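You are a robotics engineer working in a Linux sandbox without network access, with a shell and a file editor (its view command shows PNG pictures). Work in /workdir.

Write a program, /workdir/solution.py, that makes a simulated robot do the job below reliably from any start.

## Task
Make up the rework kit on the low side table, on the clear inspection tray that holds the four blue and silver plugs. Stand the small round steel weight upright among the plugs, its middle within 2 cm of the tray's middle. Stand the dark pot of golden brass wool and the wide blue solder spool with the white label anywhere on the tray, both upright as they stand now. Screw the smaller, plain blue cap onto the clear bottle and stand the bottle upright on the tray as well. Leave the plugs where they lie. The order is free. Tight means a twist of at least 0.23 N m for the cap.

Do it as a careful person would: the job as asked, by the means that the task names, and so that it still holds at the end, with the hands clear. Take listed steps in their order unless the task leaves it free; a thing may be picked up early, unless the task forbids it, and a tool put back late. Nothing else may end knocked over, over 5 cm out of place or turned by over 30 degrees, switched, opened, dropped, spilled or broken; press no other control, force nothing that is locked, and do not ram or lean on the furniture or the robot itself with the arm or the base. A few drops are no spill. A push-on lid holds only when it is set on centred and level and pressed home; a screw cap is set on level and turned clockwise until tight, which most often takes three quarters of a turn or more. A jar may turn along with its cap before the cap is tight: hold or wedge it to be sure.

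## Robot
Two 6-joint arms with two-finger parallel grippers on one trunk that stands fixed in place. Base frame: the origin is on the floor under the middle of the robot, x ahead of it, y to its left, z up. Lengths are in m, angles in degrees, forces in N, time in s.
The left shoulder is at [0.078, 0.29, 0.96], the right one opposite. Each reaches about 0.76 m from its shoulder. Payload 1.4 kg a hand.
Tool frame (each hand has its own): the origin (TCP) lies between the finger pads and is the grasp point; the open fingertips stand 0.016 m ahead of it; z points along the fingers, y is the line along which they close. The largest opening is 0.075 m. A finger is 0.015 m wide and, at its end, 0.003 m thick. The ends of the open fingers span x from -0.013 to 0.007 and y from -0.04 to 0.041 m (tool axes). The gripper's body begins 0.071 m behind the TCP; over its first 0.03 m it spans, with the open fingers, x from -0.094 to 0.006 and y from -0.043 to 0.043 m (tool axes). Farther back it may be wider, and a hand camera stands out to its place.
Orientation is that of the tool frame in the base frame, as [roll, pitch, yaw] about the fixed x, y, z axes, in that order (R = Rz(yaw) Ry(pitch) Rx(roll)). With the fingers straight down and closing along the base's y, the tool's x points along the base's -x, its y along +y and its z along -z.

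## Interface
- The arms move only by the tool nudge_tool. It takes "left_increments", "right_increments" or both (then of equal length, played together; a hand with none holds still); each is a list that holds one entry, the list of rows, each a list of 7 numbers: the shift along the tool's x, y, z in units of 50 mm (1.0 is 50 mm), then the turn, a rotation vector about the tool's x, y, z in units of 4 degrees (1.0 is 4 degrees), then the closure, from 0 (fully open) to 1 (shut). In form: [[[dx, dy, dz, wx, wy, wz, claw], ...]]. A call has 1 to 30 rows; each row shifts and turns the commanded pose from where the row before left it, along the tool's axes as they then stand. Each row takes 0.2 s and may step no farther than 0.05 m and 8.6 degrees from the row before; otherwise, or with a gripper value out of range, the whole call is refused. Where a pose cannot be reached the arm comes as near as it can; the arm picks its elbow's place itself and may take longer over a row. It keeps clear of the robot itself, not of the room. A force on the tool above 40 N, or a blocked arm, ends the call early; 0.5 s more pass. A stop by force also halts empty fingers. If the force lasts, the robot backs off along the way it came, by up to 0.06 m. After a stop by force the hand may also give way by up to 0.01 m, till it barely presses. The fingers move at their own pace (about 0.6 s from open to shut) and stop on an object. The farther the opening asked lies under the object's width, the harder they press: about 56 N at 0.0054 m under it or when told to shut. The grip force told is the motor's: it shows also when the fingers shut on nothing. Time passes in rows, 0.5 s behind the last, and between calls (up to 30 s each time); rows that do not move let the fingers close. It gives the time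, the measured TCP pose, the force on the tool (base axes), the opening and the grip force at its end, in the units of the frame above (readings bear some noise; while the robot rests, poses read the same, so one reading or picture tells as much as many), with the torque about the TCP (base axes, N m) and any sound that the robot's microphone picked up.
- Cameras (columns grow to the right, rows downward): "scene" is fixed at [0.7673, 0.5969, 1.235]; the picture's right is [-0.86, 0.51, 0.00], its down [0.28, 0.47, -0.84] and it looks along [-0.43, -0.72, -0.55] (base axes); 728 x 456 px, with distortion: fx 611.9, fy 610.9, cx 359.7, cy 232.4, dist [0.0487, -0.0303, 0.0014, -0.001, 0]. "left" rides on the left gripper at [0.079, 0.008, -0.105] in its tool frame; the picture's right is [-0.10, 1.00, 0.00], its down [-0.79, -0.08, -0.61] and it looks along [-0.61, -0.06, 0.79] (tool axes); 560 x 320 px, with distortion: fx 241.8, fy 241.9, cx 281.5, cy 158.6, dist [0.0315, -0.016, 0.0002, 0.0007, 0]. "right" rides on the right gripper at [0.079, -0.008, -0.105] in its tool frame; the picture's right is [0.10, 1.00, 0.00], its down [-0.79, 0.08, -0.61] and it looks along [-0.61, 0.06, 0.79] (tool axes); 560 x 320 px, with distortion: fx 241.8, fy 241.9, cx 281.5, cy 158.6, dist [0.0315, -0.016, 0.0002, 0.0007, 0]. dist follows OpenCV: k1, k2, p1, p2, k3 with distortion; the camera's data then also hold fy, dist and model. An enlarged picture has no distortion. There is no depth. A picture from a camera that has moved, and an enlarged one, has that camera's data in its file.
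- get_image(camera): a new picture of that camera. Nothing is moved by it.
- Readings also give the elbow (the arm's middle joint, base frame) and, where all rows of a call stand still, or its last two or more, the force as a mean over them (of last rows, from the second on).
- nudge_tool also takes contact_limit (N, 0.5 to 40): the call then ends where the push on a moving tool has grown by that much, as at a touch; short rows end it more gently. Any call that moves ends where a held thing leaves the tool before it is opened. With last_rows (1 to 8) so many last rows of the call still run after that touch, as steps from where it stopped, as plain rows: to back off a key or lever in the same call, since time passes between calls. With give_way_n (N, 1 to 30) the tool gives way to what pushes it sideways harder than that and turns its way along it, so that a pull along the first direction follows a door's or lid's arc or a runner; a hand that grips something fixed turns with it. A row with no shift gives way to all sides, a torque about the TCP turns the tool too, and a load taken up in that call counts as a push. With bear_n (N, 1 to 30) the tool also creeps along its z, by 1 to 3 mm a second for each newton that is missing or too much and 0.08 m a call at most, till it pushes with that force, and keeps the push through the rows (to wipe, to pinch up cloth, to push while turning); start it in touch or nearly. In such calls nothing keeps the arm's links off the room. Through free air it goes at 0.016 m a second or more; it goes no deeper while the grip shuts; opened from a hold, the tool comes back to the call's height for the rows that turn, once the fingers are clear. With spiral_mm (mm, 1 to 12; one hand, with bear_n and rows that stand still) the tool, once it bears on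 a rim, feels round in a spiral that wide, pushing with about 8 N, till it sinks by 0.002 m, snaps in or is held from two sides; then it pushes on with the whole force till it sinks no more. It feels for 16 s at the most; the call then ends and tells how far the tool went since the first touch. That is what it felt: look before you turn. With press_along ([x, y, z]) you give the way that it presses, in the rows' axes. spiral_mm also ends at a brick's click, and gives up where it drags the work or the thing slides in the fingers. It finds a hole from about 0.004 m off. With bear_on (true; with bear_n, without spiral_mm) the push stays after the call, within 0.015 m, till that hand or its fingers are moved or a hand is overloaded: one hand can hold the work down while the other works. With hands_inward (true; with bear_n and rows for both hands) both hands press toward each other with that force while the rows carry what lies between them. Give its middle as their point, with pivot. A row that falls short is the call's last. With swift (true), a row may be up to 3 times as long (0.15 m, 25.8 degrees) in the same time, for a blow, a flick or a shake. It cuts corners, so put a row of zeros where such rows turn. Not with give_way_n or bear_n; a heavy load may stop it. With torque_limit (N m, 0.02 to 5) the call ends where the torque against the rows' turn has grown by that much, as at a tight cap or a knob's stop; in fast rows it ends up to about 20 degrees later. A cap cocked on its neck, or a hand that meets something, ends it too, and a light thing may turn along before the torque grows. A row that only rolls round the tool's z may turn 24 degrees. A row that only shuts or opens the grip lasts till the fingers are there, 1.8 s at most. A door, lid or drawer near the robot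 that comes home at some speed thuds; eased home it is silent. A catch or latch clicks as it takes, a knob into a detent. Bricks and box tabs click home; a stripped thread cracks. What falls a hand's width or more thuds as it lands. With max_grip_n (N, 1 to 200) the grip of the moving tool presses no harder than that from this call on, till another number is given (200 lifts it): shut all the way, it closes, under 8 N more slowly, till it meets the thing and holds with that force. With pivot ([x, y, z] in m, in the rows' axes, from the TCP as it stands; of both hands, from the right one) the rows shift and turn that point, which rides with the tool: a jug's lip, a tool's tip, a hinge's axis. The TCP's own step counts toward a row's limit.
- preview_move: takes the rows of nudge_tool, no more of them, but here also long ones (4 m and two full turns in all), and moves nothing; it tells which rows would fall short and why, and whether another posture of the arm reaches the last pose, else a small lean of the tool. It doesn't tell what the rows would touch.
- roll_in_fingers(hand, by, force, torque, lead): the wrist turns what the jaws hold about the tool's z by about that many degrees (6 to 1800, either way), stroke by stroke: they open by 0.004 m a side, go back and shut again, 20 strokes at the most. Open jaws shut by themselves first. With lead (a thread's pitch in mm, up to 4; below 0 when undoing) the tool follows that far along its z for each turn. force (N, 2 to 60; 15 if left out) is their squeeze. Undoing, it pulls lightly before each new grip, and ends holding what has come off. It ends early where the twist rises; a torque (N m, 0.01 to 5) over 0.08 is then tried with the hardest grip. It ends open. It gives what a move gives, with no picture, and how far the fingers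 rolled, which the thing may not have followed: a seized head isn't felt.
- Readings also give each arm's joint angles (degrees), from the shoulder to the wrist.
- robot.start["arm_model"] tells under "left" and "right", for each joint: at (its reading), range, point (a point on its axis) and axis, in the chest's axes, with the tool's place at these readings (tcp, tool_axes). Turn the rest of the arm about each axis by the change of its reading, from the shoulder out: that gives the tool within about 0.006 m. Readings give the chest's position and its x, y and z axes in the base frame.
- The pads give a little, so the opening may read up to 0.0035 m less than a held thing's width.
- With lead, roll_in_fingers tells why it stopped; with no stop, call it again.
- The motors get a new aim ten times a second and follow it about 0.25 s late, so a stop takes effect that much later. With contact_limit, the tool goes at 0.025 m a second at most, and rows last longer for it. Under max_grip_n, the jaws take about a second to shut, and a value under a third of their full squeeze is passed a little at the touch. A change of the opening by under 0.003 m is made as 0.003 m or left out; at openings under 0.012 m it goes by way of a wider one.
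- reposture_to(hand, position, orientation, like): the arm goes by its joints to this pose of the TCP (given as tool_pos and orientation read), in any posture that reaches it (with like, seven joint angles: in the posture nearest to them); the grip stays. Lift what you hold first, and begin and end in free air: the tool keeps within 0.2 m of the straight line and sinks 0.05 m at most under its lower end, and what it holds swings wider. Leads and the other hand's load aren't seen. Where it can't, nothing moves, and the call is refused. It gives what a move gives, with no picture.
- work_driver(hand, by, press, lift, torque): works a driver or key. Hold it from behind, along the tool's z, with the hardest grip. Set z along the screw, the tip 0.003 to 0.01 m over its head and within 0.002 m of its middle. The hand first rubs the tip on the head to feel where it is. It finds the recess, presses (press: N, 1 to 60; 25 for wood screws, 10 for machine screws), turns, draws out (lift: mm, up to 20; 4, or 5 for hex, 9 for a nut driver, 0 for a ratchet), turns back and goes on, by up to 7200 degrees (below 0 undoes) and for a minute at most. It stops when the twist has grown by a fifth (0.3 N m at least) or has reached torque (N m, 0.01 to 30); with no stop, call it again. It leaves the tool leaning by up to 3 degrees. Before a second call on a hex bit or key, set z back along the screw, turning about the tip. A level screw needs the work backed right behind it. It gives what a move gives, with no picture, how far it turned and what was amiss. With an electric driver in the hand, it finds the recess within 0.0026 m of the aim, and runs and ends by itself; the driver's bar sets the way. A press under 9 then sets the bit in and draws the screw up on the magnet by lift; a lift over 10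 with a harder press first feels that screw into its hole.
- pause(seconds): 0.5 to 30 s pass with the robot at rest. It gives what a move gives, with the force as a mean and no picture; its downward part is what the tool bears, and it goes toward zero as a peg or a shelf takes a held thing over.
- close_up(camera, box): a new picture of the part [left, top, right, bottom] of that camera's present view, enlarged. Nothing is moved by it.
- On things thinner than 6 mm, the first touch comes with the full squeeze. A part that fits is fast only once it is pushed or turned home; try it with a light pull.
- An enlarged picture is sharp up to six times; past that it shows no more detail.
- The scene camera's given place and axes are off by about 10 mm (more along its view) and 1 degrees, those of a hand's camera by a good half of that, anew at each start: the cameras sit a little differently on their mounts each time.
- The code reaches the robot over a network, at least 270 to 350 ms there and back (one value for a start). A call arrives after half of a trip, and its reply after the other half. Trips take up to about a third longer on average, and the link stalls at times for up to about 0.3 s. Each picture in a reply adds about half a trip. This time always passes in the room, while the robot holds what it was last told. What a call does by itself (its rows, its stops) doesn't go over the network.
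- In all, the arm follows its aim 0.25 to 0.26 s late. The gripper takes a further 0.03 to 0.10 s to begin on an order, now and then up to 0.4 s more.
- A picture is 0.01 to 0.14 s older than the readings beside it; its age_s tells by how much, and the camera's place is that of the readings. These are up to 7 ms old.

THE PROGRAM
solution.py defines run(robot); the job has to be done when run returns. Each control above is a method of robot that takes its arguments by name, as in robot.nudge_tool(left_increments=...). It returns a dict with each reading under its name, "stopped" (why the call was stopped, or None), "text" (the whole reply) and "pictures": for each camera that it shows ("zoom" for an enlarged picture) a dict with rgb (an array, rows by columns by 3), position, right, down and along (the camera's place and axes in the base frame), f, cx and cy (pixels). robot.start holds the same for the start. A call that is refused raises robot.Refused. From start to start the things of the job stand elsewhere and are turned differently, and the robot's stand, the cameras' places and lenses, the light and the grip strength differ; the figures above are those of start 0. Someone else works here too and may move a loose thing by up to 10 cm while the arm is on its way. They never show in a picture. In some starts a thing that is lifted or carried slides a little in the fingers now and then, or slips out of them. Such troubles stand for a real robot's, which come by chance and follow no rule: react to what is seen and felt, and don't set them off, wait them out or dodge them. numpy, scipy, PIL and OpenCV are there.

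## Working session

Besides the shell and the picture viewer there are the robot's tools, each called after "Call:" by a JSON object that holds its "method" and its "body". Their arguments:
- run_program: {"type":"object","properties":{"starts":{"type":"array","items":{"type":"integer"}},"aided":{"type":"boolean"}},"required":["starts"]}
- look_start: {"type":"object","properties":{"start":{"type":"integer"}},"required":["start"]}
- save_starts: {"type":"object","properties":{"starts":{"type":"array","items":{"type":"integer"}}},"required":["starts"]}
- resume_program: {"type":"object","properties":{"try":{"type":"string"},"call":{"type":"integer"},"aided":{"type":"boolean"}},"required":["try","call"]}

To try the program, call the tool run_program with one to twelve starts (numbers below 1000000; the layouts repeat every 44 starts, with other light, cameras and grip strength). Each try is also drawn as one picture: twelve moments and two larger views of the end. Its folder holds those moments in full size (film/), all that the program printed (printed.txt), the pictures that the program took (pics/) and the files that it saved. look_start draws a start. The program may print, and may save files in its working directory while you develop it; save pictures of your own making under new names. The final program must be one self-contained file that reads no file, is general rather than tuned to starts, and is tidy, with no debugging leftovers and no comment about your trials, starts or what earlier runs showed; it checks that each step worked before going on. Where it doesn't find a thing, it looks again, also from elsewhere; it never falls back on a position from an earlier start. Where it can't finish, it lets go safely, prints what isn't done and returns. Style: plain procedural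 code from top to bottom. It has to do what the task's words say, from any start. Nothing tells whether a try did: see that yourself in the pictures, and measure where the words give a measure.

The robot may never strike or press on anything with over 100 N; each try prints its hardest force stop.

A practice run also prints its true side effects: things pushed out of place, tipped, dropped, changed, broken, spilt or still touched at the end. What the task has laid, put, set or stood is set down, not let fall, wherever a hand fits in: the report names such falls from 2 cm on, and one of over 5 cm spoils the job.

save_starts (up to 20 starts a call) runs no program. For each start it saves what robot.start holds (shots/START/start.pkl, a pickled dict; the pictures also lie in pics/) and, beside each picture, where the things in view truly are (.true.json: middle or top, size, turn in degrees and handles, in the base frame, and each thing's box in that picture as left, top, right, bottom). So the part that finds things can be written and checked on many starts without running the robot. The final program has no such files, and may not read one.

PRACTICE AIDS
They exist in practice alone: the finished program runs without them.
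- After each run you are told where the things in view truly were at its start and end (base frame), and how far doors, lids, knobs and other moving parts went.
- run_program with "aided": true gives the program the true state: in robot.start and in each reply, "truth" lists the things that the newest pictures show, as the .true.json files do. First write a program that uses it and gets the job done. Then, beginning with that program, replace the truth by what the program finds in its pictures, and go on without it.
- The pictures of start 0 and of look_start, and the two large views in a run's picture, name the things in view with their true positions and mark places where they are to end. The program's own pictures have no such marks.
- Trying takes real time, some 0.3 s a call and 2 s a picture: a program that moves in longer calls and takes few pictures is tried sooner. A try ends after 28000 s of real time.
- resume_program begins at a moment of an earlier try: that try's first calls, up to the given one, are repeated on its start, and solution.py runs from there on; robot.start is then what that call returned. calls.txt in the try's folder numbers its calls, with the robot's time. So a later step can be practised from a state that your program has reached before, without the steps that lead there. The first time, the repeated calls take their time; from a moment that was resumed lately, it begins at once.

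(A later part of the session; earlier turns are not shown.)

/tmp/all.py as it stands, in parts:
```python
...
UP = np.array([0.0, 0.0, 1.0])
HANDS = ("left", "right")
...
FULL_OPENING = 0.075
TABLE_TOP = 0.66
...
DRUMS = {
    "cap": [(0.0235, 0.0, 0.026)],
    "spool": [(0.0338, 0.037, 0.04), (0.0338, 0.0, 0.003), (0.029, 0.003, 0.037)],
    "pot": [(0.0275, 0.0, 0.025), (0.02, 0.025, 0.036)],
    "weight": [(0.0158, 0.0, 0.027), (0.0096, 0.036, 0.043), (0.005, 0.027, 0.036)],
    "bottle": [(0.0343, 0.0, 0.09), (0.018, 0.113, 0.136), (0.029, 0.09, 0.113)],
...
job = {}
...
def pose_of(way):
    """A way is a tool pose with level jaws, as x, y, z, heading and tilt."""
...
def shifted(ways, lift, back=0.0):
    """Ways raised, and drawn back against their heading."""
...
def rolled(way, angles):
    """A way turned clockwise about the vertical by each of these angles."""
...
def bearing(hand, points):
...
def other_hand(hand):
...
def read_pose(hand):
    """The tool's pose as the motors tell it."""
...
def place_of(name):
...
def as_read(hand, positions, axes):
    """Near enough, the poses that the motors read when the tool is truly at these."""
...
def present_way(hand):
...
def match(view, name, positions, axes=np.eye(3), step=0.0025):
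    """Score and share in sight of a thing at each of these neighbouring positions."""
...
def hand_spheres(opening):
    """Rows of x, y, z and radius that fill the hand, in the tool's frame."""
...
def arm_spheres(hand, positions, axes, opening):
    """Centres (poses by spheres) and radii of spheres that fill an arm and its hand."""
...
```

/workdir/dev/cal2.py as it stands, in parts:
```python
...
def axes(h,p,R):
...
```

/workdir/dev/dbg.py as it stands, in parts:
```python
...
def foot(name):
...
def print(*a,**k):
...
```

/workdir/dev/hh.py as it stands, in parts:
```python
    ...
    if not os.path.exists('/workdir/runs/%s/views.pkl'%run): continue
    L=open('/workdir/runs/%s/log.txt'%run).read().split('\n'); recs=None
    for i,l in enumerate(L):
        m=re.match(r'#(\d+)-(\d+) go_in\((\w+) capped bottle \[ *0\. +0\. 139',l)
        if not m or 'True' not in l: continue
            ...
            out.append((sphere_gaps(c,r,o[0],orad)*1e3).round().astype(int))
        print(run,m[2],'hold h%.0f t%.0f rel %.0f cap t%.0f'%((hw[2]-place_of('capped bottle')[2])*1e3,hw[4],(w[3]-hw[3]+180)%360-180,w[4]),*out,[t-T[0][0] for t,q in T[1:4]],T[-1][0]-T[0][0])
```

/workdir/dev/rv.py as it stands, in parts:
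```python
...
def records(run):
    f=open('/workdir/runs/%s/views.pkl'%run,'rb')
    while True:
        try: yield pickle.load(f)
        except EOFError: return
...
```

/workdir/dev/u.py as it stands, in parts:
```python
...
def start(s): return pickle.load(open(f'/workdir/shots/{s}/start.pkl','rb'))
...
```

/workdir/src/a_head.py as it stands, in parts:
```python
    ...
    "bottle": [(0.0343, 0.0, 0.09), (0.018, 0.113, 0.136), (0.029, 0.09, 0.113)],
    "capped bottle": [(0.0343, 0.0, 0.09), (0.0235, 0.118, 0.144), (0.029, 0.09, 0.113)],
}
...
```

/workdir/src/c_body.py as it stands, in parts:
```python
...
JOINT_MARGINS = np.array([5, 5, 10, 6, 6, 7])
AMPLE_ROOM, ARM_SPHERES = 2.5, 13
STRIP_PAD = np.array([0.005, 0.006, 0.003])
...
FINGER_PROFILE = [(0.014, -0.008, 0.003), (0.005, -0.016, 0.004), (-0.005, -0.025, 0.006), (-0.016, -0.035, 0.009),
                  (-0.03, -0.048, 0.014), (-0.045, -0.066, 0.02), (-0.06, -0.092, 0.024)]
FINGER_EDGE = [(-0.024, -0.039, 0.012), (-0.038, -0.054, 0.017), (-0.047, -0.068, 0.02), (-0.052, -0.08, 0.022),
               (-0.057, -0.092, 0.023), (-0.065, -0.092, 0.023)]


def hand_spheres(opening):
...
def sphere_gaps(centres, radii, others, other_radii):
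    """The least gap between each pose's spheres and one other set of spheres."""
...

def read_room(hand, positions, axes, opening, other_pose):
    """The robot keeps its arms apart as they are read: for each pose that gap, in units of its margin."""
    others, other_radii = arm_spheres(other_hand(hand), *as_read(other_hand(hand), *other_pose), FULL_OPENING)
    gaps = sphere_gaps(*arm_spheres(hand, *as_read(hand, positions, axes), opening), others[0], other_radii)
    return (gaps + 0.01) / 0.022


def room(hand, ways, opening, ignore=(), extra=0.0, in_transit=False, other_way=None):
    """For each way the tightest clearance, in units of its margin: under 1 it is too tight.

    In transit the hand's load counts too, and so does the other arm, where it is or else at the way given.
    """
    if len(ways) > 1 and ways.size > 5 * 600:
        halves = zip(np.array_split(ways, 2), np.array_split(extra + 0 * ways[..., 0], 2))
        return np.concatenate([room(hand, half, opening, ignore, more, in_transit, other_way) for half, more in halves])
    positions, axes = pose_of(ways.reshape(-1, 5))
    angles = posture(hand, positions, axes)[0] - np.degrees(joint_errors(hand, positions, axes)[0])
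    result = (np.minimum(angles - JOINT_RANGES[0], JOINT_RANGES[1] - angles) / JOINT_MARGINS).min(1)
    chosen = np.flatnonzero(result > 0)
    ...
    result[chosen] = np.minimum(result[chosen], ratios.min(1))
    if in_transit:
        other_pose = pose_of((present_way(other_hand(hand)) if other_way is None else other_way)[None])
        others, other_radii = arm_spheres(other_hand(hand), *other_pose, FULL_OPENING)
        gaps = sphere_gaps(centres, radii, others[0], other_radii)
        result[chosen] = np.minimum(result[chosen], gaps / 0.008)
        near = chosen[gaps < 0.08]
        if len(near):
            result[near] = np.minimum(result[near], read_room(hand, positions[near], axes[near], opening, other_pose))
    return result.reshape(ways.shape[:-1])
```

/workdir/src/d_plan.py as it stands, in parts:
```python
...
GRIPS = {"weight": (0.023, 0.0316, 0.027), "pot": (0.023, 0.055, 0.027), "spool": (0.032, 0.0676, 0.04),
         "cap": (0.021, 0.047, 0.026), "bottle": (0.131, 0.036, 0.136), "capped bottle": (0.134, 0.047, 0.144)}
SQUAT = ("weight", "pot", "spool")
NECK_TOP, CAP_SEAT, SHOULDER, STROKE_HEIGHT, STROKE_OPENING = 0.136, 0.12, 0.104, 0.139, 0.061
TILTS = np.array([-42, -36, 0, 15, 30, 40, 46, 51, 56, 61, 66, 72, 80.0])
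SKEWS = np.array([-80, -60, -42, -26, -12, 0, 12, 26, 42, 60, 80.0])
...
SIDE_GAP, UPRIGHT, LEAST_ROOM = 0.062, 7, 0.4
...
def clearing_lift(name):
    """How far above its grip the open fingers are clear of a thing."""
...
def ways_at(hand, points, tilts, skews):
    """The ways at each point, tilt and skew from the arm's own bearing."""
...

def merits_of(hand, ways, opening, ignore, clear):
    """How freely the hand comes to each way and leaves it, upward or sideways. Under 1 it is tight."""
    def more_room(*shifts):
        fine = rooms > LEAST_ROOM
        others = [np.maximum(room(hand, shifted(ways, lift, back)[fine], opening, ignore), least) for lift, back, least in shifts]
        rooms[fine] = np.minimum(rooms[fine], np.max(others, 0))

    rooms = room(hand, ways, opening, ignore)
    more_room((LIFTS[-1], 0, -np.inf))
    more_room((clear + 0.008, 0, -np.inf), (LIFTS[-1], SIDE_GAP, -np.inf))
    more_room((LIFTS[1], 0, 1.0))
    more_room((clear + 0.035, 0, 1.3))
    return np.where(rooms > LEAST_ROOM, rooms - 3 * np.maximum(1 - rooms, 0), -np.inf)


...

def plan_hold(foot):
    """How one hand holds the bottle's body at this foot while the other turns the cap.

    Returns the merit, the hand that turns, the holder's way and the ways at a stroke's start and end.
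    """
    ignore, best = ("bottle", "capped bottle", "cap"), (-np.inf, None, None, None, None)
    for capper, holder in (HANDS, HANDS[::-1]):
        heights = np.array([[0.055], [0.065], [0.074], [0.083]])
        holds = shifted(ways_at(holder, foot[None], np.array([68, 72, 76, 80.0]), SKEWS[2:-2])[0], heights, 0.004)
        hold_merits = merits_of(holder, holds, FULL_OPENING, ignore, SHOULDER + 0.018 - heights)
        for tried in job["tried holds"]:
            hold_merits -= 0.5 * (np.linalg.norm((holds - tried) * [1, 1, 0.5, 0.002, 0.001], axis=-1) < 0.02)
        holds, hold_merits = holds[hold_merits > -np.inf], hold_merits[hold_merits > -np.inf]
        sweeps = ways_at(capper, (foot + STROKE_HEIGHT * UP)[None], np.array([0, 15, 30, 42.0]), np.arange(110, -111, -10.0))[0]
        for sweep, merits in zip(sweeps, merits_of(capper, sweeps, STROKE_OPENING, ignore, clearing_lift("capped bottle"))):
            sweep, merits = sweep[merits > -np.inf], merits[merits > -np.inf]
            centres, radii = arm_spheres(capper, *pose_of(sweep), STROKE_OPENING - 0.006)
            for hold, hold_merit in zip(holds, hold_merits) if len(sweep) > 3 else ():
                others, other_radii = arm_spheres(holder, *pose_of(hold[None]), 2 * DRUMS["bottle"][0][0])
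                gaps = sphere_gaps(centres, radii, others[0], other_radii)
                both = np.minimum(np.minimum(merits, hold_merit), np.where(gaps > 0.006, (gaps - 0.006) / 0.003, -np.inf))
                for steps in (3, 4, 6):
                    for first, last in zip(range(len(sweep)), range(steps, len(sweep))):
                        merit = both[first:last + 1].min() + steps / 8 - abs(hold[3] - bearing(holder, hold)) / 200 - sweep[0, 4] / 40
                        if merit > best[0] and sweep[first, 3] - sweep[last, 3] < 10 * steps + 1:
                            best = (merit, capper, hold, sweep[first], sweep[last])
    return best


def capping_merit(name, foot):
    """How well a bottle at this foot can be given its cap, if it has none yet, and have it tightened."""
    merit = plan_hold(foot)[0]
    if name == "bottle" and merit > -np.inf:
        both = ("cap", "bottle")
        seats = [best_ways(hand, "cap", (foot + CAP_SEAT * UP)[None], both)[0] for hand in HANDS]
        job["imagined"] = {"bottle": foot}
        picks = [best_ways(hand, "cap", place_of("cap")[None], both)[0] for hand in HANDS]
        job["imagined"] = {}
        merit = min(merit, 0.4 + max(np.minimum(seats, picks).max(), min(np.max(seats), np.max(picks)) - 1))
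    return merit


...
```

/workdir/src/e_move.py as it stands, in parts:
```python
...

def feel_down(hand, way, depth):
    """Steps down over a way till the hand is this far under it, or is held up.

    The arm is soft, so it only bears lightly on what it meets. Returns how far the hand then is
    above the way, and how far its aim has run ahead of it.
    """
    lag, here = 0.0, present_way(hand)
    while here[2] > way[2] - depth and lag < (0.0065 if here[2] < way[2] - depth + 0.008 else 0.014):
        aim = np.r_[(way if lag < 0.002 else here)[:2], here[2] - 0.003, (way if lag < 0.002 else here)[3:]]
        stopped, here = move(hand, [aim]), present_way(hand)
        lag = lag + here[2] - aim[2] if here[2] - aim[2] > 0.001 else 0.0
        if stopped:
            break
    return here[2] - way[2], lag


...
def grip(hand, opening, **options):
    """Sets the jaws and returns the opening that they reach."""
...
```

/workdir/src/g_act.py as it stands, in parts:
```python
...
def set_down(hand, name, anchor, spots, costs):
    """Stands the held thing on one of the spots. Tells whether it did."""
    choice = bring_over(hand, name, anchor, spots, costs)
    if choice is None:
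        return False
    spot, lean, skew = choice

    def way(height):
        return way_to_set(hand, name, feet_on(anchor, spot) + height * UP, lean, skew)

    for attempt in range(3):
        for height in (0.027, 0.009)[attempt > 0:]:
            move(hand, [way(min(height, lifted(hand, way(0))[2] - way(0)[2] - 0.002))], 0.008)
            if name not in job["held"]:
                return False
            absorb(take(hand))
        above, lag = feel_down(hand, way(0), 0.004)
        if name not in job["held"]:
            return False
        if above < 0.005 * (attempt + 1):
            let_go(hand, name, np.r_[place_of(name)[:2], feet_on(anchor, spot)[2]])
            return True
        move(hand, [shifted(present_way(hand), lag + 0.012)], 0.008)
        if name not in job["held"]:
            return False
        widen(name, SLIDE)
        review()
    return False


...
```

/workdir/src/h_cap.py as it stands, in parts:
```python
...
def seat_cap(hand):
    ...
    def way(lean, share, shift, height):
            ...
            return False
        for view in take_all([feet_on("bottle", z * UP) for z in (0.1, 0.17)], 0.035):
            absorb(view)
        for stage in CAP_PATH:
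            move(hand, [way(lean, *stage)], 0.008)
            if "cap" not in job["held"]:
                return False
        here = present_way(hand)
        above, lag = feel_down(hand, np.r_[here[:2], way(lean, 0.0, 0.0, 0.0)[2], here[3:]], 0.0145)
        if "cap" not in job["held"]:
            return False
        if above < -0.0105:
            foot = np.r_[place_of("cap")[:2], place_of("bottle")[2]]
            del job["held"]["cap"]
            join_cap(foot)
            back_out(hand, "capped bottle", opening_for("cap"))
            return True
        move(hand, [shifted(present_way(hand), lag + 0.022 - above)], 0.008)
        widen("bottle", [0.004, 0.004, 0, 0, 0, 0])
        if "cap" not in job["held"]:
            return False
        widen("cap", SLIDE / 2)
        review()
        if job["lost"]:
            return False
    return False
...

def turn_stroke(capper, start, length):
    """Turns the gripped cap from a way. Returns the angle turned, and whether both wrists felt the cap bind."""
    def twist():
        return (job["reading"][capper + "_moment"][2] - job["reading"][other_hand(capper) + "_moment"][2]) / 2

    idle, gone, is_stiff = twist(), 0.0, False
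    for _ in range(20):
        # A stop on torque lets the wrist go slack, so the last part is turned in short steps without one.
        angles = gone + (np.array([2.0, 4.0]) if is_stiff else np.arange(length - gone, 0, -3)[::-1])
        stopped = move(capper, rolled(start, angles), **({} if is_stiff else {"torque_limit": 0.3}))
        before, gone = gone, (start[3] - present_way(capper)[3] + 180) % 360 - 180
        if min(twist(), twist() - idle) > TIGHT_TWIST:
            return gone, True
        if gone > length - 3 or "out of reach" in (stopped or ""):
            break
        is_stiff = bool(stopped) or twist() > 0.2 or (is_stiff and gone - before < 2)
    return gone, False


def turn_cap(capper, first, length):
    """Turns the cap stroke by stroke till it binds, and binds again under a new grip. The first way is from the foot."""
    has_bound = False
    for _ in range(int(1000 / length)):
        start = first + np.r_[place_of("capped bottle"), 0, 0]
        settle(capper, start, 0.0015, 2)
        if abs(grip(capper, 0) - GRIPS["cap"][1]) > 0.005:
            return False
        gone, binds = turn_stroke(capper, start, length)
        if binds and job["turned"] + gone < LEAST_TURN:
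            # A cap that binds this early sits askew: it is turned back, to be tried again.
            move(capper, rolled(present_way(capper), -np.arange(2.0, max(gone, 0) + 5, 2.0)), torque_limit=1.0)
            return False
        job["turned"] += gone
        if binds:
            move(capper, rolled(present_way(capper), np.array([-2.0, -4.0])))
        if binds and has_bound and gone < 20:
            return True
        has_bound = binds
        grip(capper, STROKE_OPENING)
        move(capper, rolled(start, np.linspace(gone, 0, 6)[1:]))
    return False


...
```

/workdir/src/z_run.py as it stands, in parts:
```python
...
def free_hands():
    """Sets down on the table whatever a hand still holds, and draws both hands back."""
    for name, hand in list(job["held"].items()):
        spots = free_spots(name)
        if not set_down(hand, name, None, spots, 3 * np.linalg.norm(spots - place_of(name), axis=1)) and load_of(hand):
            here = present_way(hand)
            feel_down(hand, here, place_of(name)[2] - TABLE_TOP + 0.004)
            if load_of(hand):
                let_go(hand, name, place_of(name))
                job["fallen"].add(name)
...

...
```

```bash
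cd /workdir/dev; export OMP_NUM_THREADS=1 OPENBLAS_NUM_THREADS=1; cat > hh2.py <<'E'
from rv import *
import re,os
n=len(hand_spheres(.05)); nf=2*(28+12)
G={'fin':range(nf),'body':range(nf,nf+17),'mot':range(nf+17,nf+20),'cam':range(nf+20,n),'up':range(n,n+4),'fore':range(n+4,n+10),'wr':range(n+10,n+13)}
for run in sys.argv[1:]:
    if not os.path.exists('/workdir/runs/%s/views.pkl'%run): continue
    L=open('/workdir/runs/%s/log.txt'%run).read().split('\n'); recs=None
    for i,l in enumerate(L):
        m=re.match(r'#(\d+)-(\d+) go_in\((\w+) capped bottle \[ *0\. +0\. 139',l)
        if not m: continue
        recs=recs or list(records(run)); rec=[r for r in recs if r['n']<=int(m[2])][-1]; cap=m[3]; hol=other_hand(cap)
        job.clear(); job.update(pickle.loads(rec['job']),reading=rec['reading']); job['state']=rec['after']
        sh='SHORT' in L[i-1]
        for x in L[i+1:]:
            if 'tighten' in x: break
            sh+='other arm' in x
        w=np.array(list(map(float,l.split('[')[1].split(']')[0].split())))*[1e-3,1e-3,1e-3,1,1]+np.r_[place_of('capped bottle'),0,0]
        ways=w-np.outer([0,15,30],[0,0,0,1,0]); hw=present_way(hol); out=[]
        p,R=read_pose(hol)
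        o,orad=arm_spheres(hol,p[None],R[None],.0672); c,r=arm_spheres(cap,*as_read(cap,*pose_of(ways)),.061)
        D=np.linalg.norm(c[:,:,None]-o[0][None,None],axis=-1)-r[:,None]-orad
        res=sorted(((D[:,list(G[a])][:,:,list(G[b])].min((1,2))*1e3).round().astype(int).tolist(),a,b) for a in G for b in G)
        print(run,m[2],'%3d'%sh,'h%.0f t%.0f rel %.0f'%((hw[2]-place_of('capped bottle')[2])*1e3,hw[4],(w[3]-hw[3]+180)%360-180),' '.join('%s-%s%s'%(a,b,str(g).replace(' ','')) for g,a,b in res[:5]))
E
python hh2.py $(ls ../runs | grep -E '^03[03]_')
```

```text
030_start15 180   0 h82 t80 rel 33 fin-fin[-3,-2,2] body-fin[27,34,42] fin-body[29,40,50] cam-wr[39,31,32] cam-body[40,36,37]
030_start17 294   0 h75 t76 rel 20 fin-fin[16,12,8] cam-body[31,25,26] cam-fin[35,36,34] body-fin[35,43,38] cam-wr[39,31,31]
030_start20 208   0 h77 t77 rel 20 fin-fin[0,3,7] cam-wr[20,17,17] fin-body[25,35,34] body-fin[33,37,32] body-body[42,49,44]
030_start21 175   0 h84 t80 rel 175 fin-fin[-12,-8,-6] fin-body[-5,-7,-9] body-fin[27,26,23] fin-wr[28,16,7] fin-mot[28,18,11]
030_start21 342   0 h86 t80 rel 26 fin-fin[-1,5,14] cam-wr[32,33,35] body-fin[33,40,44] cam-body[35,36,36] fin-body[39,50,49]
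030_start24 173   0 h80 t80 rel 67 fin-fin[-4,-1,-5] fin-body[2,7,10] body-fin[22,20,16] body-body[22,20,23] fin-mot[29,34,42]
030_start3 226  12 h75 t76 rel 20 fin-fin[-1,0,7] cam-wr[15,11,11] fin-body[18,28,30] body-fin[31,35,33] body-body[38,44,43]
030_start37 190   0 h85 t80 rel -149 fin-fin[-5,-4,-2] fin-body[4,7,16] body-fin[28,31,35] fin-mot[32,40,50] body-body[37,40,43]
030_start38 194   0 h83 t80 rel -156 fin-fin[-10,-14,-8] fin-body[-10,-5,-3] body-fin[17,16,18] body-body[21,20,21] fin-mot[24,32,28]
030_start38 233   0 h85 t80 rel -156 fin-fin[-8,-13,-7] fin-body[-8,-3,-1] body-fin[18,17,19] body-body[22,21,22] fin-mot[25,34,29]
030_start38 272   0 h85 t80 rel -156 fin-fin[-9,-13,-7] fin-body[-8,-4,-2] body-fin[18,17,19] body-body[22,22,23] fin-wr[25,36,37]
030_start38 316   0 h85 t80 rel 174 fin-fin[-3,7,10] fin-body[5,-3,-4] body-fin[23,24,24] body-body[25,24,23] fin-mot[34,27,22]
030_start39 213   0 h75 t76 rel 26 fin-fin[8,5,0] fin-body[24,34,42] body-fin[27,32,34] cam-wr[30,21,22] body-body[37,44,48]
030_start4 181   0 h84 t80 rel 30 fin-fin[2,5,13] cam-fin[30,31,38] cam-body[33,33,33] body-fin[45,52,58] fin-body[52,62,73]
030_start41 175   0 h83 t80 rel 170 fin-fin[-6,-1,-1] fin-body[2,-1,-2] body-fin[31,31,31] fin-wr[33,21,16] body-body[35,33,32]
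030_start41 221   0 h82 t80 rel 171 fin-fin[-7,-1,-1] fin-body[3,-1,-3] body-fin[32,32,32] fin-wr[33,22,16] body-body[36,33,33]
030_start41 266   0 h84 t80 rel 171 fin-fin[-7,-4,-4] fin-body[0,-3,-4] body-fin[30,29,29] fin-wr[32,21,14] body-body[33,31,30]
030_start41 309   0 h86 t80 rel -174 fin-fin[-5,-7,-3] fin-body[-1,-1,-4] body-fin[28,28,27] fin-wr[28,37,25] body-body[31,32,29]
030_start41 360   0 h84 t80 rel -174 fin-fin[-4,-7,-4] fin-body[0,0,-3] fin-wr[28,38,26] body-fin[29,29,28] body-body[32,33,30]
030_start41 399   0 h84 t80 rel 160 fin-fin[-3,0,-3] fin-body[11,6,2] body-fin[40,34,29] fin-mot[41,32,26] body-body[48,44,39]
030_start7 207   0 h56 t68 rel 25 fin-fin[-1,6,12] cam-wr[26,20,20] body-fin[30,36,42] fin-body[31,42,46] cam-body[36,35,34]
030_start7 254   0 h75 t76 rel 51 fin-fin[-4,1,9] body-fin[19,25,33] fin-body[30,40,52] cam-fin[31,31,35] cam-body[34,29,25]
033_start11 215   0 h62 t72 rel 13 fin-fin[6,10,7] cam-wr[17,17,19] fin-body[29,34,24] body-fin[42,40,36] body-body[50,50,44]
033_start12 210   0 h66 t72 rel 16 fin-fin[7,12,6] cam-wr[19,16,16] fin-body[24,34,26] body-fin[42,46,44] body-body[48,54,50]
033_start13 229  88 h65 t73 rel 13 fin-fin[-1,6,4] cam-wr[6,6,9] fin-body[19,27,18] body-fin[37,40,37] body-body[42,46,41]
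033_start13 428   1 h66 t72 rel 13 fin-fin[-2,5,4] cam-wr[3,4,6] fin-body[19,27,18] body-fin[35,38,35] body-body[40,44,39]
033_start13 463  97 h65 t72 rel 15 fin-fin[-3,2,1] cam-wr[4,3,3] fin-body[15,25,16] body-fin[32,35,32] body-body[37,42,37]
033_start13 665  93 h66 t72 rel 15 fin-fin[-5,1,0] cam-wr[1,1,1] fin-body[14,24,15] body-fin[31,34,31] body-body[35,41,36]
033_start13 862   1 h68 t72 rel 13 fin-fin[-4,4,3] cam-wr[1,1,5] fin-body[19,26,16] body-fin[33,36,33] body-body[38,42,36]
033_start13 900  97 h65 t73 rel 14 fin-fin[-3,2,0] cam-wr[3,3,3] fin-body[16,26,15] body-fin[32,34,31] body-body[37,41,36]
033_start16 226   0 h64 t72 rel 14 fin-fin[6,12,12] cam-wr[20,21,23] fin-body[31,37,28] body-fin[42,44,40] cam-body[50,50,52]
033_start17 208   0 h66 t72 rel 16 fin-fin[9,6,0] cam-wr[19,14,14] body-fin[27,31,24] fin-body[30,41,34] cam-body[33,28,28]
033_start21 206   1 h66 t72 rel 14 fin-fin[-1,6,3] cam-wr[10,11,14] fin-body[21,26,17] body-fin[37,41,39] body-body[43,47,43]
033_start24 282  94 h65 t72 rel 14 fin-fin[7,10,7] cam-wr[13,12,11] fin-body[24,35,27] body-fin[34,38,39] body-body[42,48,46]
033_start24 484  97 h67 t73 rel 13 fin-fin[5,7,5] cam-wr[11,11,10] fin-body[23,34,25] body-fin[32,36,36] body-body[40,46,44]
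033_start24 686  95 h66 t72 rel 15 fin-fin[4,6,4] cam-wr[10,7,6] fin-body[20,31,25] body-fin[30,34,35] body-body[37,43,43]
033_start24 886  97 h64 t71 rel 15 fin-fin[3,5,6] cam-wr[8,6,5] fin-body[20,30,24] body-fin[30,34,36] body-body[37,43,42]
033_start24 1086  91 h65 t73 rel 13 fin-fin[4,7,4] cam-wr[9,10,9] fin-body[22,32,23] body-fin[32,36,37] body-body[39,45,43]
033_start24 1287  93 h66 t72 rel 14 fin-fin[3,4,4] cam-wr[8,6,5] fin-body[20,30,23] body-fin[28,32,34] body-body[36,42,40]
033_start38 170   0 h83 t80 rel -18 fin-fin[9,10,8] cam-body[32,32,36] cam-fin[34,32,32] body-fin[38,31,26] cam-wr[38,51,69]
033_start39 210   0 h72 t76 rel 28 fin-fin[13,13,6] fin-body[29,39,50] body-fin[32,37,42] cam-wr[40,29,27] body-body[42,49,56]
033_start41 220   0 h64 t72 rel 16 fin-fin[5,10,4] cam-wr[15,16,15] fin-body[22,32,25] body-fin[38,42,43] body-body[45,50,49]
033_start5 231   1 h81 t80 rel 33 fin-fin[2,5,12] fin-body[25,35,45] body-fin[36,41,46] cam-wr[38,28,28] body-body[46,52,59]
033_start5 290   0 h84 t80 rel 33 fin-fin[1,1,7] fin-body[22,32,43] body-fin[31,36,42] cam-wr[35,24,24] body-body[41,47,55]
033_start7 196   0 h76 t76 rel 25 fin-fin[-3,3,4] fin-body[11,20,25] cam-wr[27,20,19] fin-mot[35,44,51] body-fin[41,43,45]
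```

```bash
cd /workdir; grep -v "turned .* twist" runs/033_start5/log.txt | grep -v -E "turn_stroke|find_lost|search weight" | sed -n '58,135p' | cut -c1-190; echo; tail -22 runs/033_start7/log.txt | cut -c1-190
```

```text
#119-120 travel(right [ 224. -344.  910.   38.   28.]) -> True 1s 
#120-123 review() -> True s:bcpstw l:bcpstw r:cpstw 1s cap[-9 -8  0] spo[-5 -8  0] pot[-3 -8  0] wei[-4 -9  0] bot[-10 -10   0] tra[ -4 -10   0]
#123-123 plan_carry(bottle) -> right [ 710. -216.  791.    7.   46.] None 2s 
#124-125 travel(right [ 682. -219.  844.    7.   46.]) -> True 1s 
#128 search bottle 3 views reach 0.12 -> 0.80 [ 647.8 -245.1  660. ] lean 0 0s
The bottle has moved.
#125-128 review() -> False s:cpt l:cpst r: 2s cap[-9 -8  0] spo[-5 -8  0] pot[-3 -8  0] wei[-4 -9  0] bot[-10  -9   0] tra[ -4 -10   0]
#123-128 come_over(right bottle [ 710. -216.  791.    7.   46.]) -> None 2s 
#123-128 take_up(right bottle [ 710. -216.  791.    7.   46.]) -> False 2s 
#123-128 do_step(cap) -> False 16s 
#128-129 travel(right [ 224. -344.  910.   39.   28.]) -> True 1s 
#130-133 review() -> True s:bcpstw l:bcpst r:cstw 1s cap[-10  -8   0] spo[-5 -8  0] pot[-3 -8  0] wei[-4 -9  0] bot[-10  -9   0] tra[ -4 -10   0]
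#133-133 plan_carry(bottle) -> right [ 646. -245.  790.    5.   30.] None 2s 
#134-135 travel(right [ 626. -247.  843.    5.   30.]) -> True 1s 
#135-138 review() -> True s:bcptw l:bcpst r:b 1s cap[-10  -8   0] spo[-5 -8  0] pot[-3 -8  0] wei[-4 -9  0] bot[-10  -9   0] tra[ -4 -10   0]
#133-138 come_over(right bottle [ 646. -245.  790.    5.   30.]) -> [23.  0.] 1s 
#138-147 go_in(right bottle [  0.   0. 131.   5.  30.]) -> True 1s 
#133-149 take_up(right bottle [ 646. -245.  790.    5.   30.]) -> True 2s 
#149-150 travel(right [ 500. -140.  830.   19.   29.]) -> True 1s 
#150-153 review() -> True s:bcpstw l:bcpst r:bcpstw 1s cap[-9 -8  0] spo[-5 -8  1] pot[-3 -8  1] wei[-4 -9  0] bot[-8 -8  2] tra[ -4 -10   0]
#163 touch 1.5 7.7 bottle est [ -77.2 -215.2    1.7] true [ -74. -218.   -0.] F [-2.2, -0.2, 2.3]
#149-165 set_down(right bottle) -> True 4s 
#133-165 do_step(cap) -> True 17s 
#165-166 travel(right [ 224. -344.  910.   43.   28.]) -> True 1s 
#167-170 review() -> True s:bcpstw l:bpstw r:bcpstw 1s cap[-9 -8  0] spo[-5 -8  1] pot[-3 -8  1] wei[-4 -9  0] bot[-8 -8  0] tra[ -4 -10   0]
#170-170 plan_carry(cap) -> right [ 570. -216.  681.   89.   51.] None 0s 
#171-172 travel(right [ 570. -247.  734.   89.   51.]) -> True 1s 
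#172-175 review() -> True s:bpstw l:bpst r:bctw 1s cap[-9 -8  0] spo[-5 -8  1] pot[-3 -8  1] wei[-4 -9  0] bot[-8 -8  0] tra[ -4 -10   0]
#170-175 come_over(right cap [ 570. -216.  681.   89.   51.]) -> [23.  0.] 1s 
#175-183 go_in(right cap [ 0.  0. 21. 89. 51.]) -> True 0s 
#170-185 take_up(right cap [ 570. -216.  681.   89.   51.]) -> True 2s 
#185-186 travel(right [ 507. -140.  854.   19.   50.]) -> True 1s 
#186-189 review() -> True s:bcpstw l:bcpst r:bctw 1s cap[-7 -7  1] spo[-5 -8  1] pot[-3 -8  1] wei[-4 -9  0] bot[-7 -8  1] tra[ -4 -10   0]
#202 touch -14.9 0.0 cap est [  8.3   2.7 121.1] true [  0.   0. 122.] F [-2.1, -0.3, 3.0]
#185-204 seat_cap(right) -> True 3s 
#170-204 do_step(cap) -> True 5s 
#204-205 travel(right [ 224. -344.  910.   46.   28.]) -> True 1s 
#206-209 review() -> True s:Bpstw l:Bpstw r:Bpstw 1s spo[-5 -8  0] pot[-3 -8  0] wei[-4 -9  0] cap[-7 -7  1] tra[ -4 -10   0]
#210-212 travel(left [ 484. -106.  813.  -44.   80.]) -> True 1s 
#212-215 review() -> True s:Bpstw l:B r:Bpst 1s spo[-5 -8  0] pot[-3 -9  0] wei[-4 -9  0] cap[-8 -7  1] tra[ -4 -10   0]
#209-215 come_over(left capped bottle [ 512. -134.  744.  -44.   80.]) -> [39.  0.] 1s 
#215-223 go_in(left capped bottle [ -3.   2.  82. -44.  80.]) -> True 0s 
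#225-227 travel(right [ 515. -137.  836.  -11.    0.]) -> True 1s 
#230 search pot 3 views reach 0.12 -> 0.39 [483.9 113.6 664. ] lean 0 0s
#227-230 review() -> True s:Bstw l:B r:Bw 1s spo[-5 -8  0] pot[-3 -8  0] wei[-4 -9  0] cap[-8 -6  1] tra[ -4 -10   0]
#224-230 come_over(right capped bottle [ 515. -137.  800.  -11.    0.]) -> [28.  0.] 2s 
#231 SHORT right row 1 (row 1: joint 4 at its end (1 is at the shoulder); short by 0.004 m and 0.0 degrees)
#230-231 go_in(right capped bottle [  0.   0. 139. -11.   0.]) -> False 0s 
#233 SHORT right row 2 (row 2: joint 4 at its end (1 is at the shoulder); short by 0.01 m and 0.0 degrees)
#233-235 travel(right [ 224. -344.  910.   46.   28.]) -> True 1s 
#209-237 tighten() -> False 5s 
#209-237 do_step(cap) -> False 5s 
#237-239 travel(left [224. 343. 910. -49.  28.]) -> True 1s 
#240-243 review() -> True s:Bpstw l:Bpstw r:Bpstw 1s spo[-5 -8  0] pot[-3 -8  0] wei[-4 -9  0] cap[-8 -7  2] tra[ -4 -10   0]
#244-246 travel(left [ 484. -106.  813.  -44.   80.]) -> True 1s 
#246-249 review() -> True s:Bpstw l:B r:Bpst 1s spo[-5 -8  0] pot[-3 -8  0] wei[-4 -9  0] cap[-8 -7  2] tra[ -4 -10   0]
#243-249 come_over(left capped bottle [ 513. -133.  744.  -44.   80.]) -> [39.  0.] 1s 
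#249-254 go_in(left capped bottle [ -3.   2.  82. -44.  80.]) -> True 0s 
#256-256 travel(right [ 516. -136.  844.  -11.    0.]) -> False 0s 
#256-256 travel(right [ 516. -136.  844.  -11.    0.]) -> False 0s 
#256-256 travel(right [ 516. -136.  836.  -11.    0.]) -> False 0s 
#255-256 come_over(right capped bottle [ 516. -136.  800.  -11.    0.]) -> None 0s 
#243-258 tighten() -> False 2s 
#243-258 do_step(cap) -> False 2s 
#258-260 travel(left [224. 343. 910. -49.  28.]) -> True 1s 
#261-264 review() -> True s:Bpstw l:Bpstw r:Bpstw 1s spo[-5 -8  0] pot[-3 -8  0] wei[-4 -9  0] cap[-8 -7  2] tra[ -4 -10   0]
#265-267 travel(left [ 483. -107.  813.  -44.   80.]) -> True 1s 
#267-270 review() -> True s:Bpstw l:B r:Bpst 1s spo[-5 -8  0] pot[-3 -8  0] wei[-4 -9  0] cap[-8 -7  2] tra[ -4 -10   0]
#264-270 come_over(left capped bottle [ 512. -134.  744.  -44.   80.]) -> [39.  0.] 1s 
#270-274 go_in(left capped bottle [ -3.   2.  82. -44.  80.]) -> True 0s 
#276-278 travel(right [ 515. -137.  836.  -11.    0.]) -> True 1s 
#281 search spool 3 views reach 0.12 -> 0.55 [503.2  13.8 664. ] lean 0 0s
#281 search pot 3 views reach 0.12 -> 0.40 [484.  113.8 664. ] lean 0 0s
#278-281 review() -> True s:Bstw l:B r:Bptw 1s spo[-5 -8  0] pot[-3 -8  0] wei[-4 -9  0] cap[-7 -7  2] tra[ -4 -10   0]
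#275-281 come_over(right capped bottle [ 515. -137.  800.  -11.    0.]) -> [28.  0.] 2s 
#281-290 go_in(right capped bottle [  0.   0. 139. -11.   0.]) -> True 0s 
#340 SHORT right row 1 (row 1: the arm can't take that pose from this posture; short by 0.0 m and 3.0 degrees)
#350-352 travel(right [ 224. -344.  910.   46.   28.]) -> True 1s 

#274 search weight 3 views reach 0.12 -> 0.65 [654.5 158.  670. ] lean 0 0s
#271-274 review() -> True s:Bpstw l:Bpstw r:Bst 1s spo[-16  29   1] pot[-21  32   1] wei[-16  34   0] cap[-5 26  0] tra[-15  34   0]
#274-274 find_lost() -> True 0s 
#274-274 plan_carry(capped bottle) -> left [459.  11. 793. -36.  72.] None 1s 
#275-276 travel(left [428.  33. 851. -36.  72.]) -> True 1s 
#279 search weight 3 views reach 0.12 -> 0.42 [654.5 158.2 670. ] lean 0 0s
#276-279 review() -> True s:Bpstw l:B r:Bst 1s spo[-16  29   1] pot[-21  32   1] wei[-15  34   0] cap[-5 26  0] tra[-15  34   0]
#274-279 come_over(left capped bottle [459.  11. 793. -36.  72.]) -> [28.  0.] 1s 
#279-284 go_in(left capped bottle [  0.   0. 134. -36.  72.]) -> True 1s 
#274-286 take_up(left capped bottle [459.  11. 793. -36.  72.]) -> True 2s 
#286-288 travel(left [756. 119. 839. -31.  72.]) -> True 2s 
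#291 search weight 3 views reach 0.12 -> 0.33 [654.5 158.2 670. ] lean 0 0s
#288-291 review() -> True s:Bpstw l:B r:pst 1s spo[-17  29   1] pot[-21  32   2] wei[-16  34   0] cap[-14  31  -7] tra[-15  34   0]
#291-291 find_lost() -> True 0s 
#299 touch -9.1 0.0 capped bottle est [102.3 -39.5  -5.1] true [ 99. -39.   5.] F [17.5, -4.3, -8.2]
#286-301 set_down(left capped bottle tray) -> True 3s 
#274-301 do_step(capped bottle) -> True 6s 
#301-303 travel(left [262. 354. 910. -23.  28.]) -> True 1s 
#307 search weight 3 views reach 0.12 -> 0.31 [654.6 157.7 670. ] lean 0 0s
#304-307 review() -> True s:Bpstw l:Bpstw r:Bpst 1s spo[-16  28   1] pot[-21  31   2] wei[-15  34   0] cap[-14  41  -2] tra[-15  34   0]
#307-307 find_lost() -> True 0s 
The kit is made up.
```

```bash
cd /workdir; cp -r src bak/src_0130; python - <<'E'
import re
def sub(f,a,b):
    s=open(f).read(); assert s.count(a)==1,(f,a,s.count(a)); open(f,'w').write(s.replace(a,b))
sub('src/c_body.py','''def read_room(hand, positions, axes, opening, other_pose):
    """The robot keeps its arms apart as they are read: for each pose that gap, in units of its margin."""
    others, other_radii = arm_spheres(other_hand(hand), *as_read(other_hand(hand), *other_pose), FULL_OPENING)
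    gaps = sphere_gaps(*arm_spheres(hand, *as_read(hand, positions, axes), opening), others[0], other_radii)
    return (gaps + 0.01) / 0.022
''','''def guarded_spheres(hand, positions, axes, opening):
    """The robot keeps its arms apart as they are read. These spheres of one arm must not meet those of the other."""
    centres, radii = arm_spheres(hand, *as_read(hand, positions, axes), opening)
    return centres, radii + np.where(np.arange(len(radii)) < FINGER_SPHERES, -0.009, 0.0065)
''')
sub('src/c_body.py','''            result[near] = np.minimum(result[near], read_room(hand, positions[near], axes[near], opening, other_pose))
''','''            others, other_radii = guarded_spheres(other_hand(hand), *other_pose, FULL_OPENING)
            gaps = sphere_gaps(*guarded_spheres(hand, positions[near], axes[near], opening), others[0], other_radii)
            result[near] = np.minimum(result[near], gaps / GUARD_MARGIN)
''')
sub('src/c_body.py','''(-0.057, -0.092, 0.023), (-0.065, -0.092, 0.023)]
''','''(-0.057, -0.092, 0.023), (-0.065, -0.092, 0.023)]
FINGER_SPHERES = 8 * len(FINGER_PROFILE) + 4 * len(FINGER_EDGE)
''')
sub('src/c_body.py','AMPLE_ROOM, ARM_SPHERES = 2.5, 13','AMPLE_ROOM, ARM_SPHERES, GUARD_MARGIN = 2.5, 13, 0.006')
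s=open('src/d_plan.py').read()
a=s.index('def plan_hold(foot):'); b=s.index('def capping_merit')
s=s[:a]+'''def holds_on(hand, foot):
    """The ways in which a hand can hold the body of a bottle at this foot, and their merits."""
    heights = np.array([[0.055], [0.065], [0.074], [0.083]])
    ways = shifted(ways_at(hand, foot[None], np.array([68, 72, 76, 80.0]), SKEWS[2:-2])[0], heights, 0.004)
    merits = merits_of(hand, ways, FULL_OPENING, CAPPING, SHOULDER + 0.018 - heights)
    return ways[merits > -np.inf], merits[merits > -np.inf]


def sweeps_on(hand, foot):
    """For each tilt, the ways through which a hand can turn the cap of a bottle at this foot, and their merits."""
    points, skews = (foot + STROKE_HEIGHT * UP)[None], np.arange(110, -111, -10.0)
    for ways in ways_at(hand, points, np.array([0, 15, 30, 42.0]), skews)[0]:
        lifts = (0.0, clearing_lift("capped bottle") + 0.012)
        merits = as_merits(np.min([room(hand, shifted(ways, lift), STROKE_OPENING, CAPPING) for lift in lifts], 0))
        if (merits > -np.inf).sum() > 3:
            yield ways[merits > -np.inf], merits[merits > -np.inf]


def hold_cost(holder, hold):
    """A hold costs more the more it is skewed, and the more it is like one that has been tried."""
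    cost = abs(hold[3] - bearing(holder, hold)) / 200
    for tried in job["tried holds"]:
        near, alike = np.linalg.norm((hold - tried)[:2]) < 0.025, abs(hold - tried)[3:] < [6, 2]
        cost += near * (0.15 + 0.3 * alike[1] + 0.3 * alike.all())
    return cost


def plan_hold(foot):
    """How one hand holds the bottle's body at this foot while the other turns the cap.

    Returns the merit, the hand that turns, the holder's way and the ways at a stroke's start and end.
    """
    best = (-np.inf, None, None, None, None)
    for capper, holder in (HANDS, HANDS[::-1]):
        holds, hold_merits = holds_on(holder, foot)
        if not len(holds):
            continue
        held, held_radii = arm_spheres(holder, *pose_of(holds), 2 * DRUMS["bottle"][0][0])
        guarded, guarded_radii = guarded_spheres(holder, *pose_of(holds), 2 * DRUMS["bottle"][0][0])
        for sweep, merits in sweeps_on(capper, foot):
            true, read = (fill(capper, *pose_of(sweep), STROKE_OPENING - 0.006) for fill in (arm_spheres, guarded_spheres))
            for index, hold in enumerate(holds):
                apart = np.minimum((sphere_gaps(*true, held[index], held_radii) - 0.006) / 0.003,
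                                   sphere_gaps(*read, guarded[index], guarded_radii) / GUARD_MARGIN)
                both = np.minimum(np.minimum(merits, hold_merits[index]), np.where(apart > 0, apart, -np.inf))
                both -= hold_cost(holder, hold) + sweep[0, 4] / 40
                for steps in (3, 4, 6):
                    for first, last in zip(range(len(sweep)), range(steps, len(sweep))):
                        merit = both[first:last + 1].min() + steps / 8
                        if merit > best[0] and sweep[first, 3] - sweep[last, 3] < 10 * steps + 1:
                            best = (merit, capper, hold, sweep[first], sweep[last])
    return best


'''+s[b:]
s=s.replace('''    return np.where(rooms > LEAST_ROOM, rooms - 3 * np.maximum(1 - rooms, 0), -np.inf)
''','''    return as_merits(rooms)
''').replace('''def merits_of(hand''','''def as_merits(rooms):
    return np.where(rooms > LEAST_ROOM, rooms - 3 * np.maximum(1 - rooms, 0), -np.inf)


def merits_of(hand''').replace('''SQUAT = ("weight", "pot", "spool")
''','''SQUAT, CAPPING = ("weight", "pot", "spool"), ("bottle", "capped bottle", "cap")
''').replace('''        both = ("cap", "bottle")
''','').replace('[None], both)[0]','[None], CAPPING)[0]')
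open('src/d_plan.py','w').write(s)
sub('src/e_move.py','''def feel_down(hand, way, depth):
    """Steps down over a way till the hand is this far under it, or is held up.

    The arm is soft, so it only bears lightly on what it meets. Returns how far the hand then is
    above the way, and how far its aim has run ahead of it.
    """
    lag, here = 0.0, present_way(hand)
    while here[2] > way[2] - depth and lag < (0.0065 if here[2] < way[2] - depth + 0.008 else 0.014):''','''def feel_down(hand, way, depth):
    """Steps down over a way till the hand is this far under it, or is held up.

    The arm is soft, so it only bears lightly on what it meets; it presses on a little where it is held
    up early. Returns how far the hand then is above the way, and how far its aim has run ahead of it.
    """
    lag, here = 0.0, present_way(hand)
    while here[2] > way[2] - depth and lag < (0.0065 if here[2] < way[2] + 0.004 else 0.014):''')
sub('src/g_act.py','feel_down(hand, way(0), 0.004)','feel_down(hand, way(0), 0.012)')
sub('src/h_cap.py','''        above, lag = feel_down(hand, np.r_[here[:2], way(lean, 0.0, 0.0, 0.0)[2], here[3:]], 0.0145)''','''        above, lag = feel_down(hand, np.r_[here[:2], way(lean, 0.0, 0.0, -0.0105)[2], here[3:]], 0.004)''')
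sub('src/h_cap.py','if above < -0.0105:','if above < 0:')
sub('src/h_cap.py','lag + 0.022 - above)','lag + 0.0325 - above)')
sub('src/h_cap.py','''        if abs(grip(capper, 0) - GRIPS["cap"][1]) > 0.005:
            return False
        gone, binds = turn_stroke(capper, start, length)
''','''        short = max(turned_from(capper, start), 0)
        if short > length / 2 or abs(grip(capper, 0) - GRIPS["cap"][1]) > 0.005:
            return False
        gone, binds = turn_stroke(capper, rolled(start, [short])[0], length - short)
''')
sub('src/h_cap.py','''        before, gone = gone, (start[3] - present_way(capper)[3] + 180) % 360 - 180
''','''        before, gone = gone, turned_from(capper, start)
''')
sub('src/h_cap.py','''def turn_stroke(''','''def turned_from(hand, way):
    """How far the hand stands turned clockwise from a way."""
    return (way[3] - present_way(hand)[3] + 180) % 360 - 180


def turn_stroke(''')
sub('src/h_cap.py','rolled(start, np.linspace(gone, 0, 6)[1:])','rolled(start, np.linspace(short + gone, 0, 6)[1:])')
sub('src/z_run.py','''            feel_down(hand, here, place_of(name)[2] - TABLE_TOP + 0.004)''','''            feel_down(hand, here, place_of(name)[2] - TABLE_TOP + 0.012)''')
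E
grep -n "lag + 0.0325" -B8 -A3 src/h_cap.py; cat dev/pl.py
```

```text
49-        if "cap" not in job["held"]:
50-            return False
51-        if above < 0:
52-            foot = np.r_[place_of("cap")[:2], place_of("bottle")[2]]
53-            del job["held"]["cap"]
54-            join_cap(foot)
55-            back_out(hand, "capped bottle", opening_for("cap"))
56-            return True
57:        move(hand, [shifted(present_way(hand), lag + 0.0325 - above)], 0.008)
58-        widen("bottle", [0.004, 0.004, 0, 0, 0, 0])
59-        if "cap" not in job["held"]:
60-            return False
from load import *
D={d['s']:d['M'] for d in pickle.load(open('/workdir/dev/m1.pkl','rb'))}
REELS={1:(731,81),2:(738,77),4:(735,180),9:(591,34),14:(741,82),15:(688,117),17:(688,231),19:(630,84),20:(518,147),21:(636,82),25:(786,133),27:(785,128),29:(738,82),30:(683,85),31:(735,78),32:(676,22),33:(643,78),37:(787,127),43:(788,133),23:(537,85),28:(537,85)}
def setup(s):
    d=start(s); T=tw(truth(s)); fresh({k:v for k,v in d.items() if k!='pictures'})
    for n,(p,yaw) in T.items(): put(n,p,turn(UP*np.radians(yaw)) if n=='tray' else np.eye(3))
    job['vacated']=[]
    R=turn(UP*(np.radians(T['cap'][1])+np.pi)); reel=D[s][0] if D[s] else np.r_[REELS[s],0]/1e3
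    put_machine(reel-R@(REEL*[1,1,0]),R); return T
def why(hand,way,opening,ignore=()):
    p,R=pose_of(way[None]); a=posture(hand,p,R)[0][0]
    j=(np.minimum(a-JOINT_RANGES[0],JOINT_RANGES[1]-a)/JOINT_MARGINS); best=(j.min(),'J%d'%(j.argmin()+1))
    c,r=arm_spheres(hand,p,R,opening); c=c[0]
    for i,(middle,frame,half,margin,rnd) in enumerate(obstacles(ignore)):
        over=abs((c-middle)@frame)
        over=(np.column_stack([np.hypot(over[:,0],over[:,1]),over[:,2]])-half[1:]) if rnd else over-half
        g=np.linalg.norm(np.maximum(over,0),axis=1)+np.minimum(over.max(1),0)-r
        if g.min()/margin<best[0]: best=(g.min()/margin,'o%d/s%d'%(i,g.argmin()-len(r)))
    return '%.1f:%s'%best
```

```bash
cd /workdir/dev; export OMP_NUM_THREADS=1 OPENBLAS_NUM_THREADS=1; (timeout 1500 python p1.py 0 > /tmp/p1a.txt 2>&1 &) ; (timeout 1500 python p1.py 1 > /tmp/p1b.txt 2>&1 &) ; sleep 560; cat /tmp/p1a.txt /tmp/p1b.txt
```

```text
0 we:l40 | po:l51 | sp:l40 | ca:r0 | Hr h76/76 -60..-100 t0 | CB:l40 |  126/769 39s
2 we:r51 | po:l30 | sp:l56 | ca:r0 | Hr h76/76 -50..-110 t0 | CB:l56 |  126/796 31s
4 we:r56 lean6 | po:r40 | sp:l51 | ca:r0 | Hr h80/85 -40..-100 t0 | CB:l80 lean2 |  123/766 29s
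6 we:l51 | po:l30 | sp:l51 | ca:r51 | Hr h80/85 -50..-90 t0 | CB:l80 |  127/873 34s
8 we:l46 | po:l40 | sp:l51 | ca:r0 | Hr h76/76 -40..-100 t0 | CB:l66 |  123/762 35s
10 we:l56 | po:r51 | sp:l56 | [0.7:51] bo:r0 | ca:l51 | Hr h76/76 -50..-90 t0 | CB:l72 |  147/894 82s
12 we:l40 | po:r51 | sp:l40 | [-inf:35] bo:r40 | ca:r51 | Hr h76/75 -20..-80 t0 | CB:l30 |  150/991 71s
14 we:r40 | po:r30 | sp:r40 | ca:r0 | Hr h76/75 -60..-100 t0 | CB:l46 |  127/798 37s
16 we:r56 | po:l40 | sp:r56 | [-inf:17] bo:r66 | ca:r51 | Hl h76/76 110..80 t0 | CB:l72 |  144/909 45s
18 we:r46 | po:l30 | sp:l30 | [-inf:20] bo:r40 | ca:r0 | Hr h80/85 -40..-100 t0 | CB:l30 |  150/993 60s
20 we:l56 | po:l51 | sp:r56 | [-inf:51] bo:r15 | ca:r51 | Hr h79/85 -20..-80 t0 | CB:l80 |  145/922 66s
1 we:r40 | po:r30 | sp:r46 | ca:r0 | Hr h79/85 -50..-110 t0 | CB:l56 |  128/811 34s
3 we:l46 | po:l40 | sp:l40 | [-inf:50] bo:r40 | ca:r15 | Hr h76/75 -20..-80 t0 | CB:r61 |  150/991 78s
5 we:l30 | po:r30 | sp:r40 | [-inf:21] bo:r51 | ca:r51 | Hr h79/85 -30..-90 t0 | CB:l80 |  143/919 57s
7 we:l40 | po:l30 | sp:l46 | [-inf:40] bo:r66 | ca:r51 | Hr h76/75 -70..-110 t0 | CB:l72 lean2 |  144/912 67s
9 we:r51 lean-3 | po:r56 | sp:l46 | ca:r0 | Hr h79/85 -50..-110 t0 | CB:l72 |  130/875 35s
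11 we:r40 | po:r30 | sp:r46 | [-inf:43] bo:r30 | ca:r0 | Hr h76/76 -50..-110 t0 | CB:r15 |  144/959 80s
13 we:l51 | po:l30 | sp:r56 | [0.2:5] bo:r30 | ca:r51 | Hr h76/76 -50..-90 t0 | CB:l72 |  141/894 49s
15 we:r51 (0.7 m18/s-98)| po:r56 | sp:r40 (0.9 m18/s-83)| ca:r0 | Hr h80/85 -40..-100 t0 | CB:l80 |  126/878 38s
17 we:l56 | po:l56 | sp:l51 | [-inf:22] bo:l30 | ca:r51 | Hl h80/85 100..40 t0 | CB:l51 |  143/862 48s
19 we:r56 | po:r56 | sp:l56 | ca:r0 | Hr h76/76 -40..-70 t0 | CB:l80 |  129/788 32s
```

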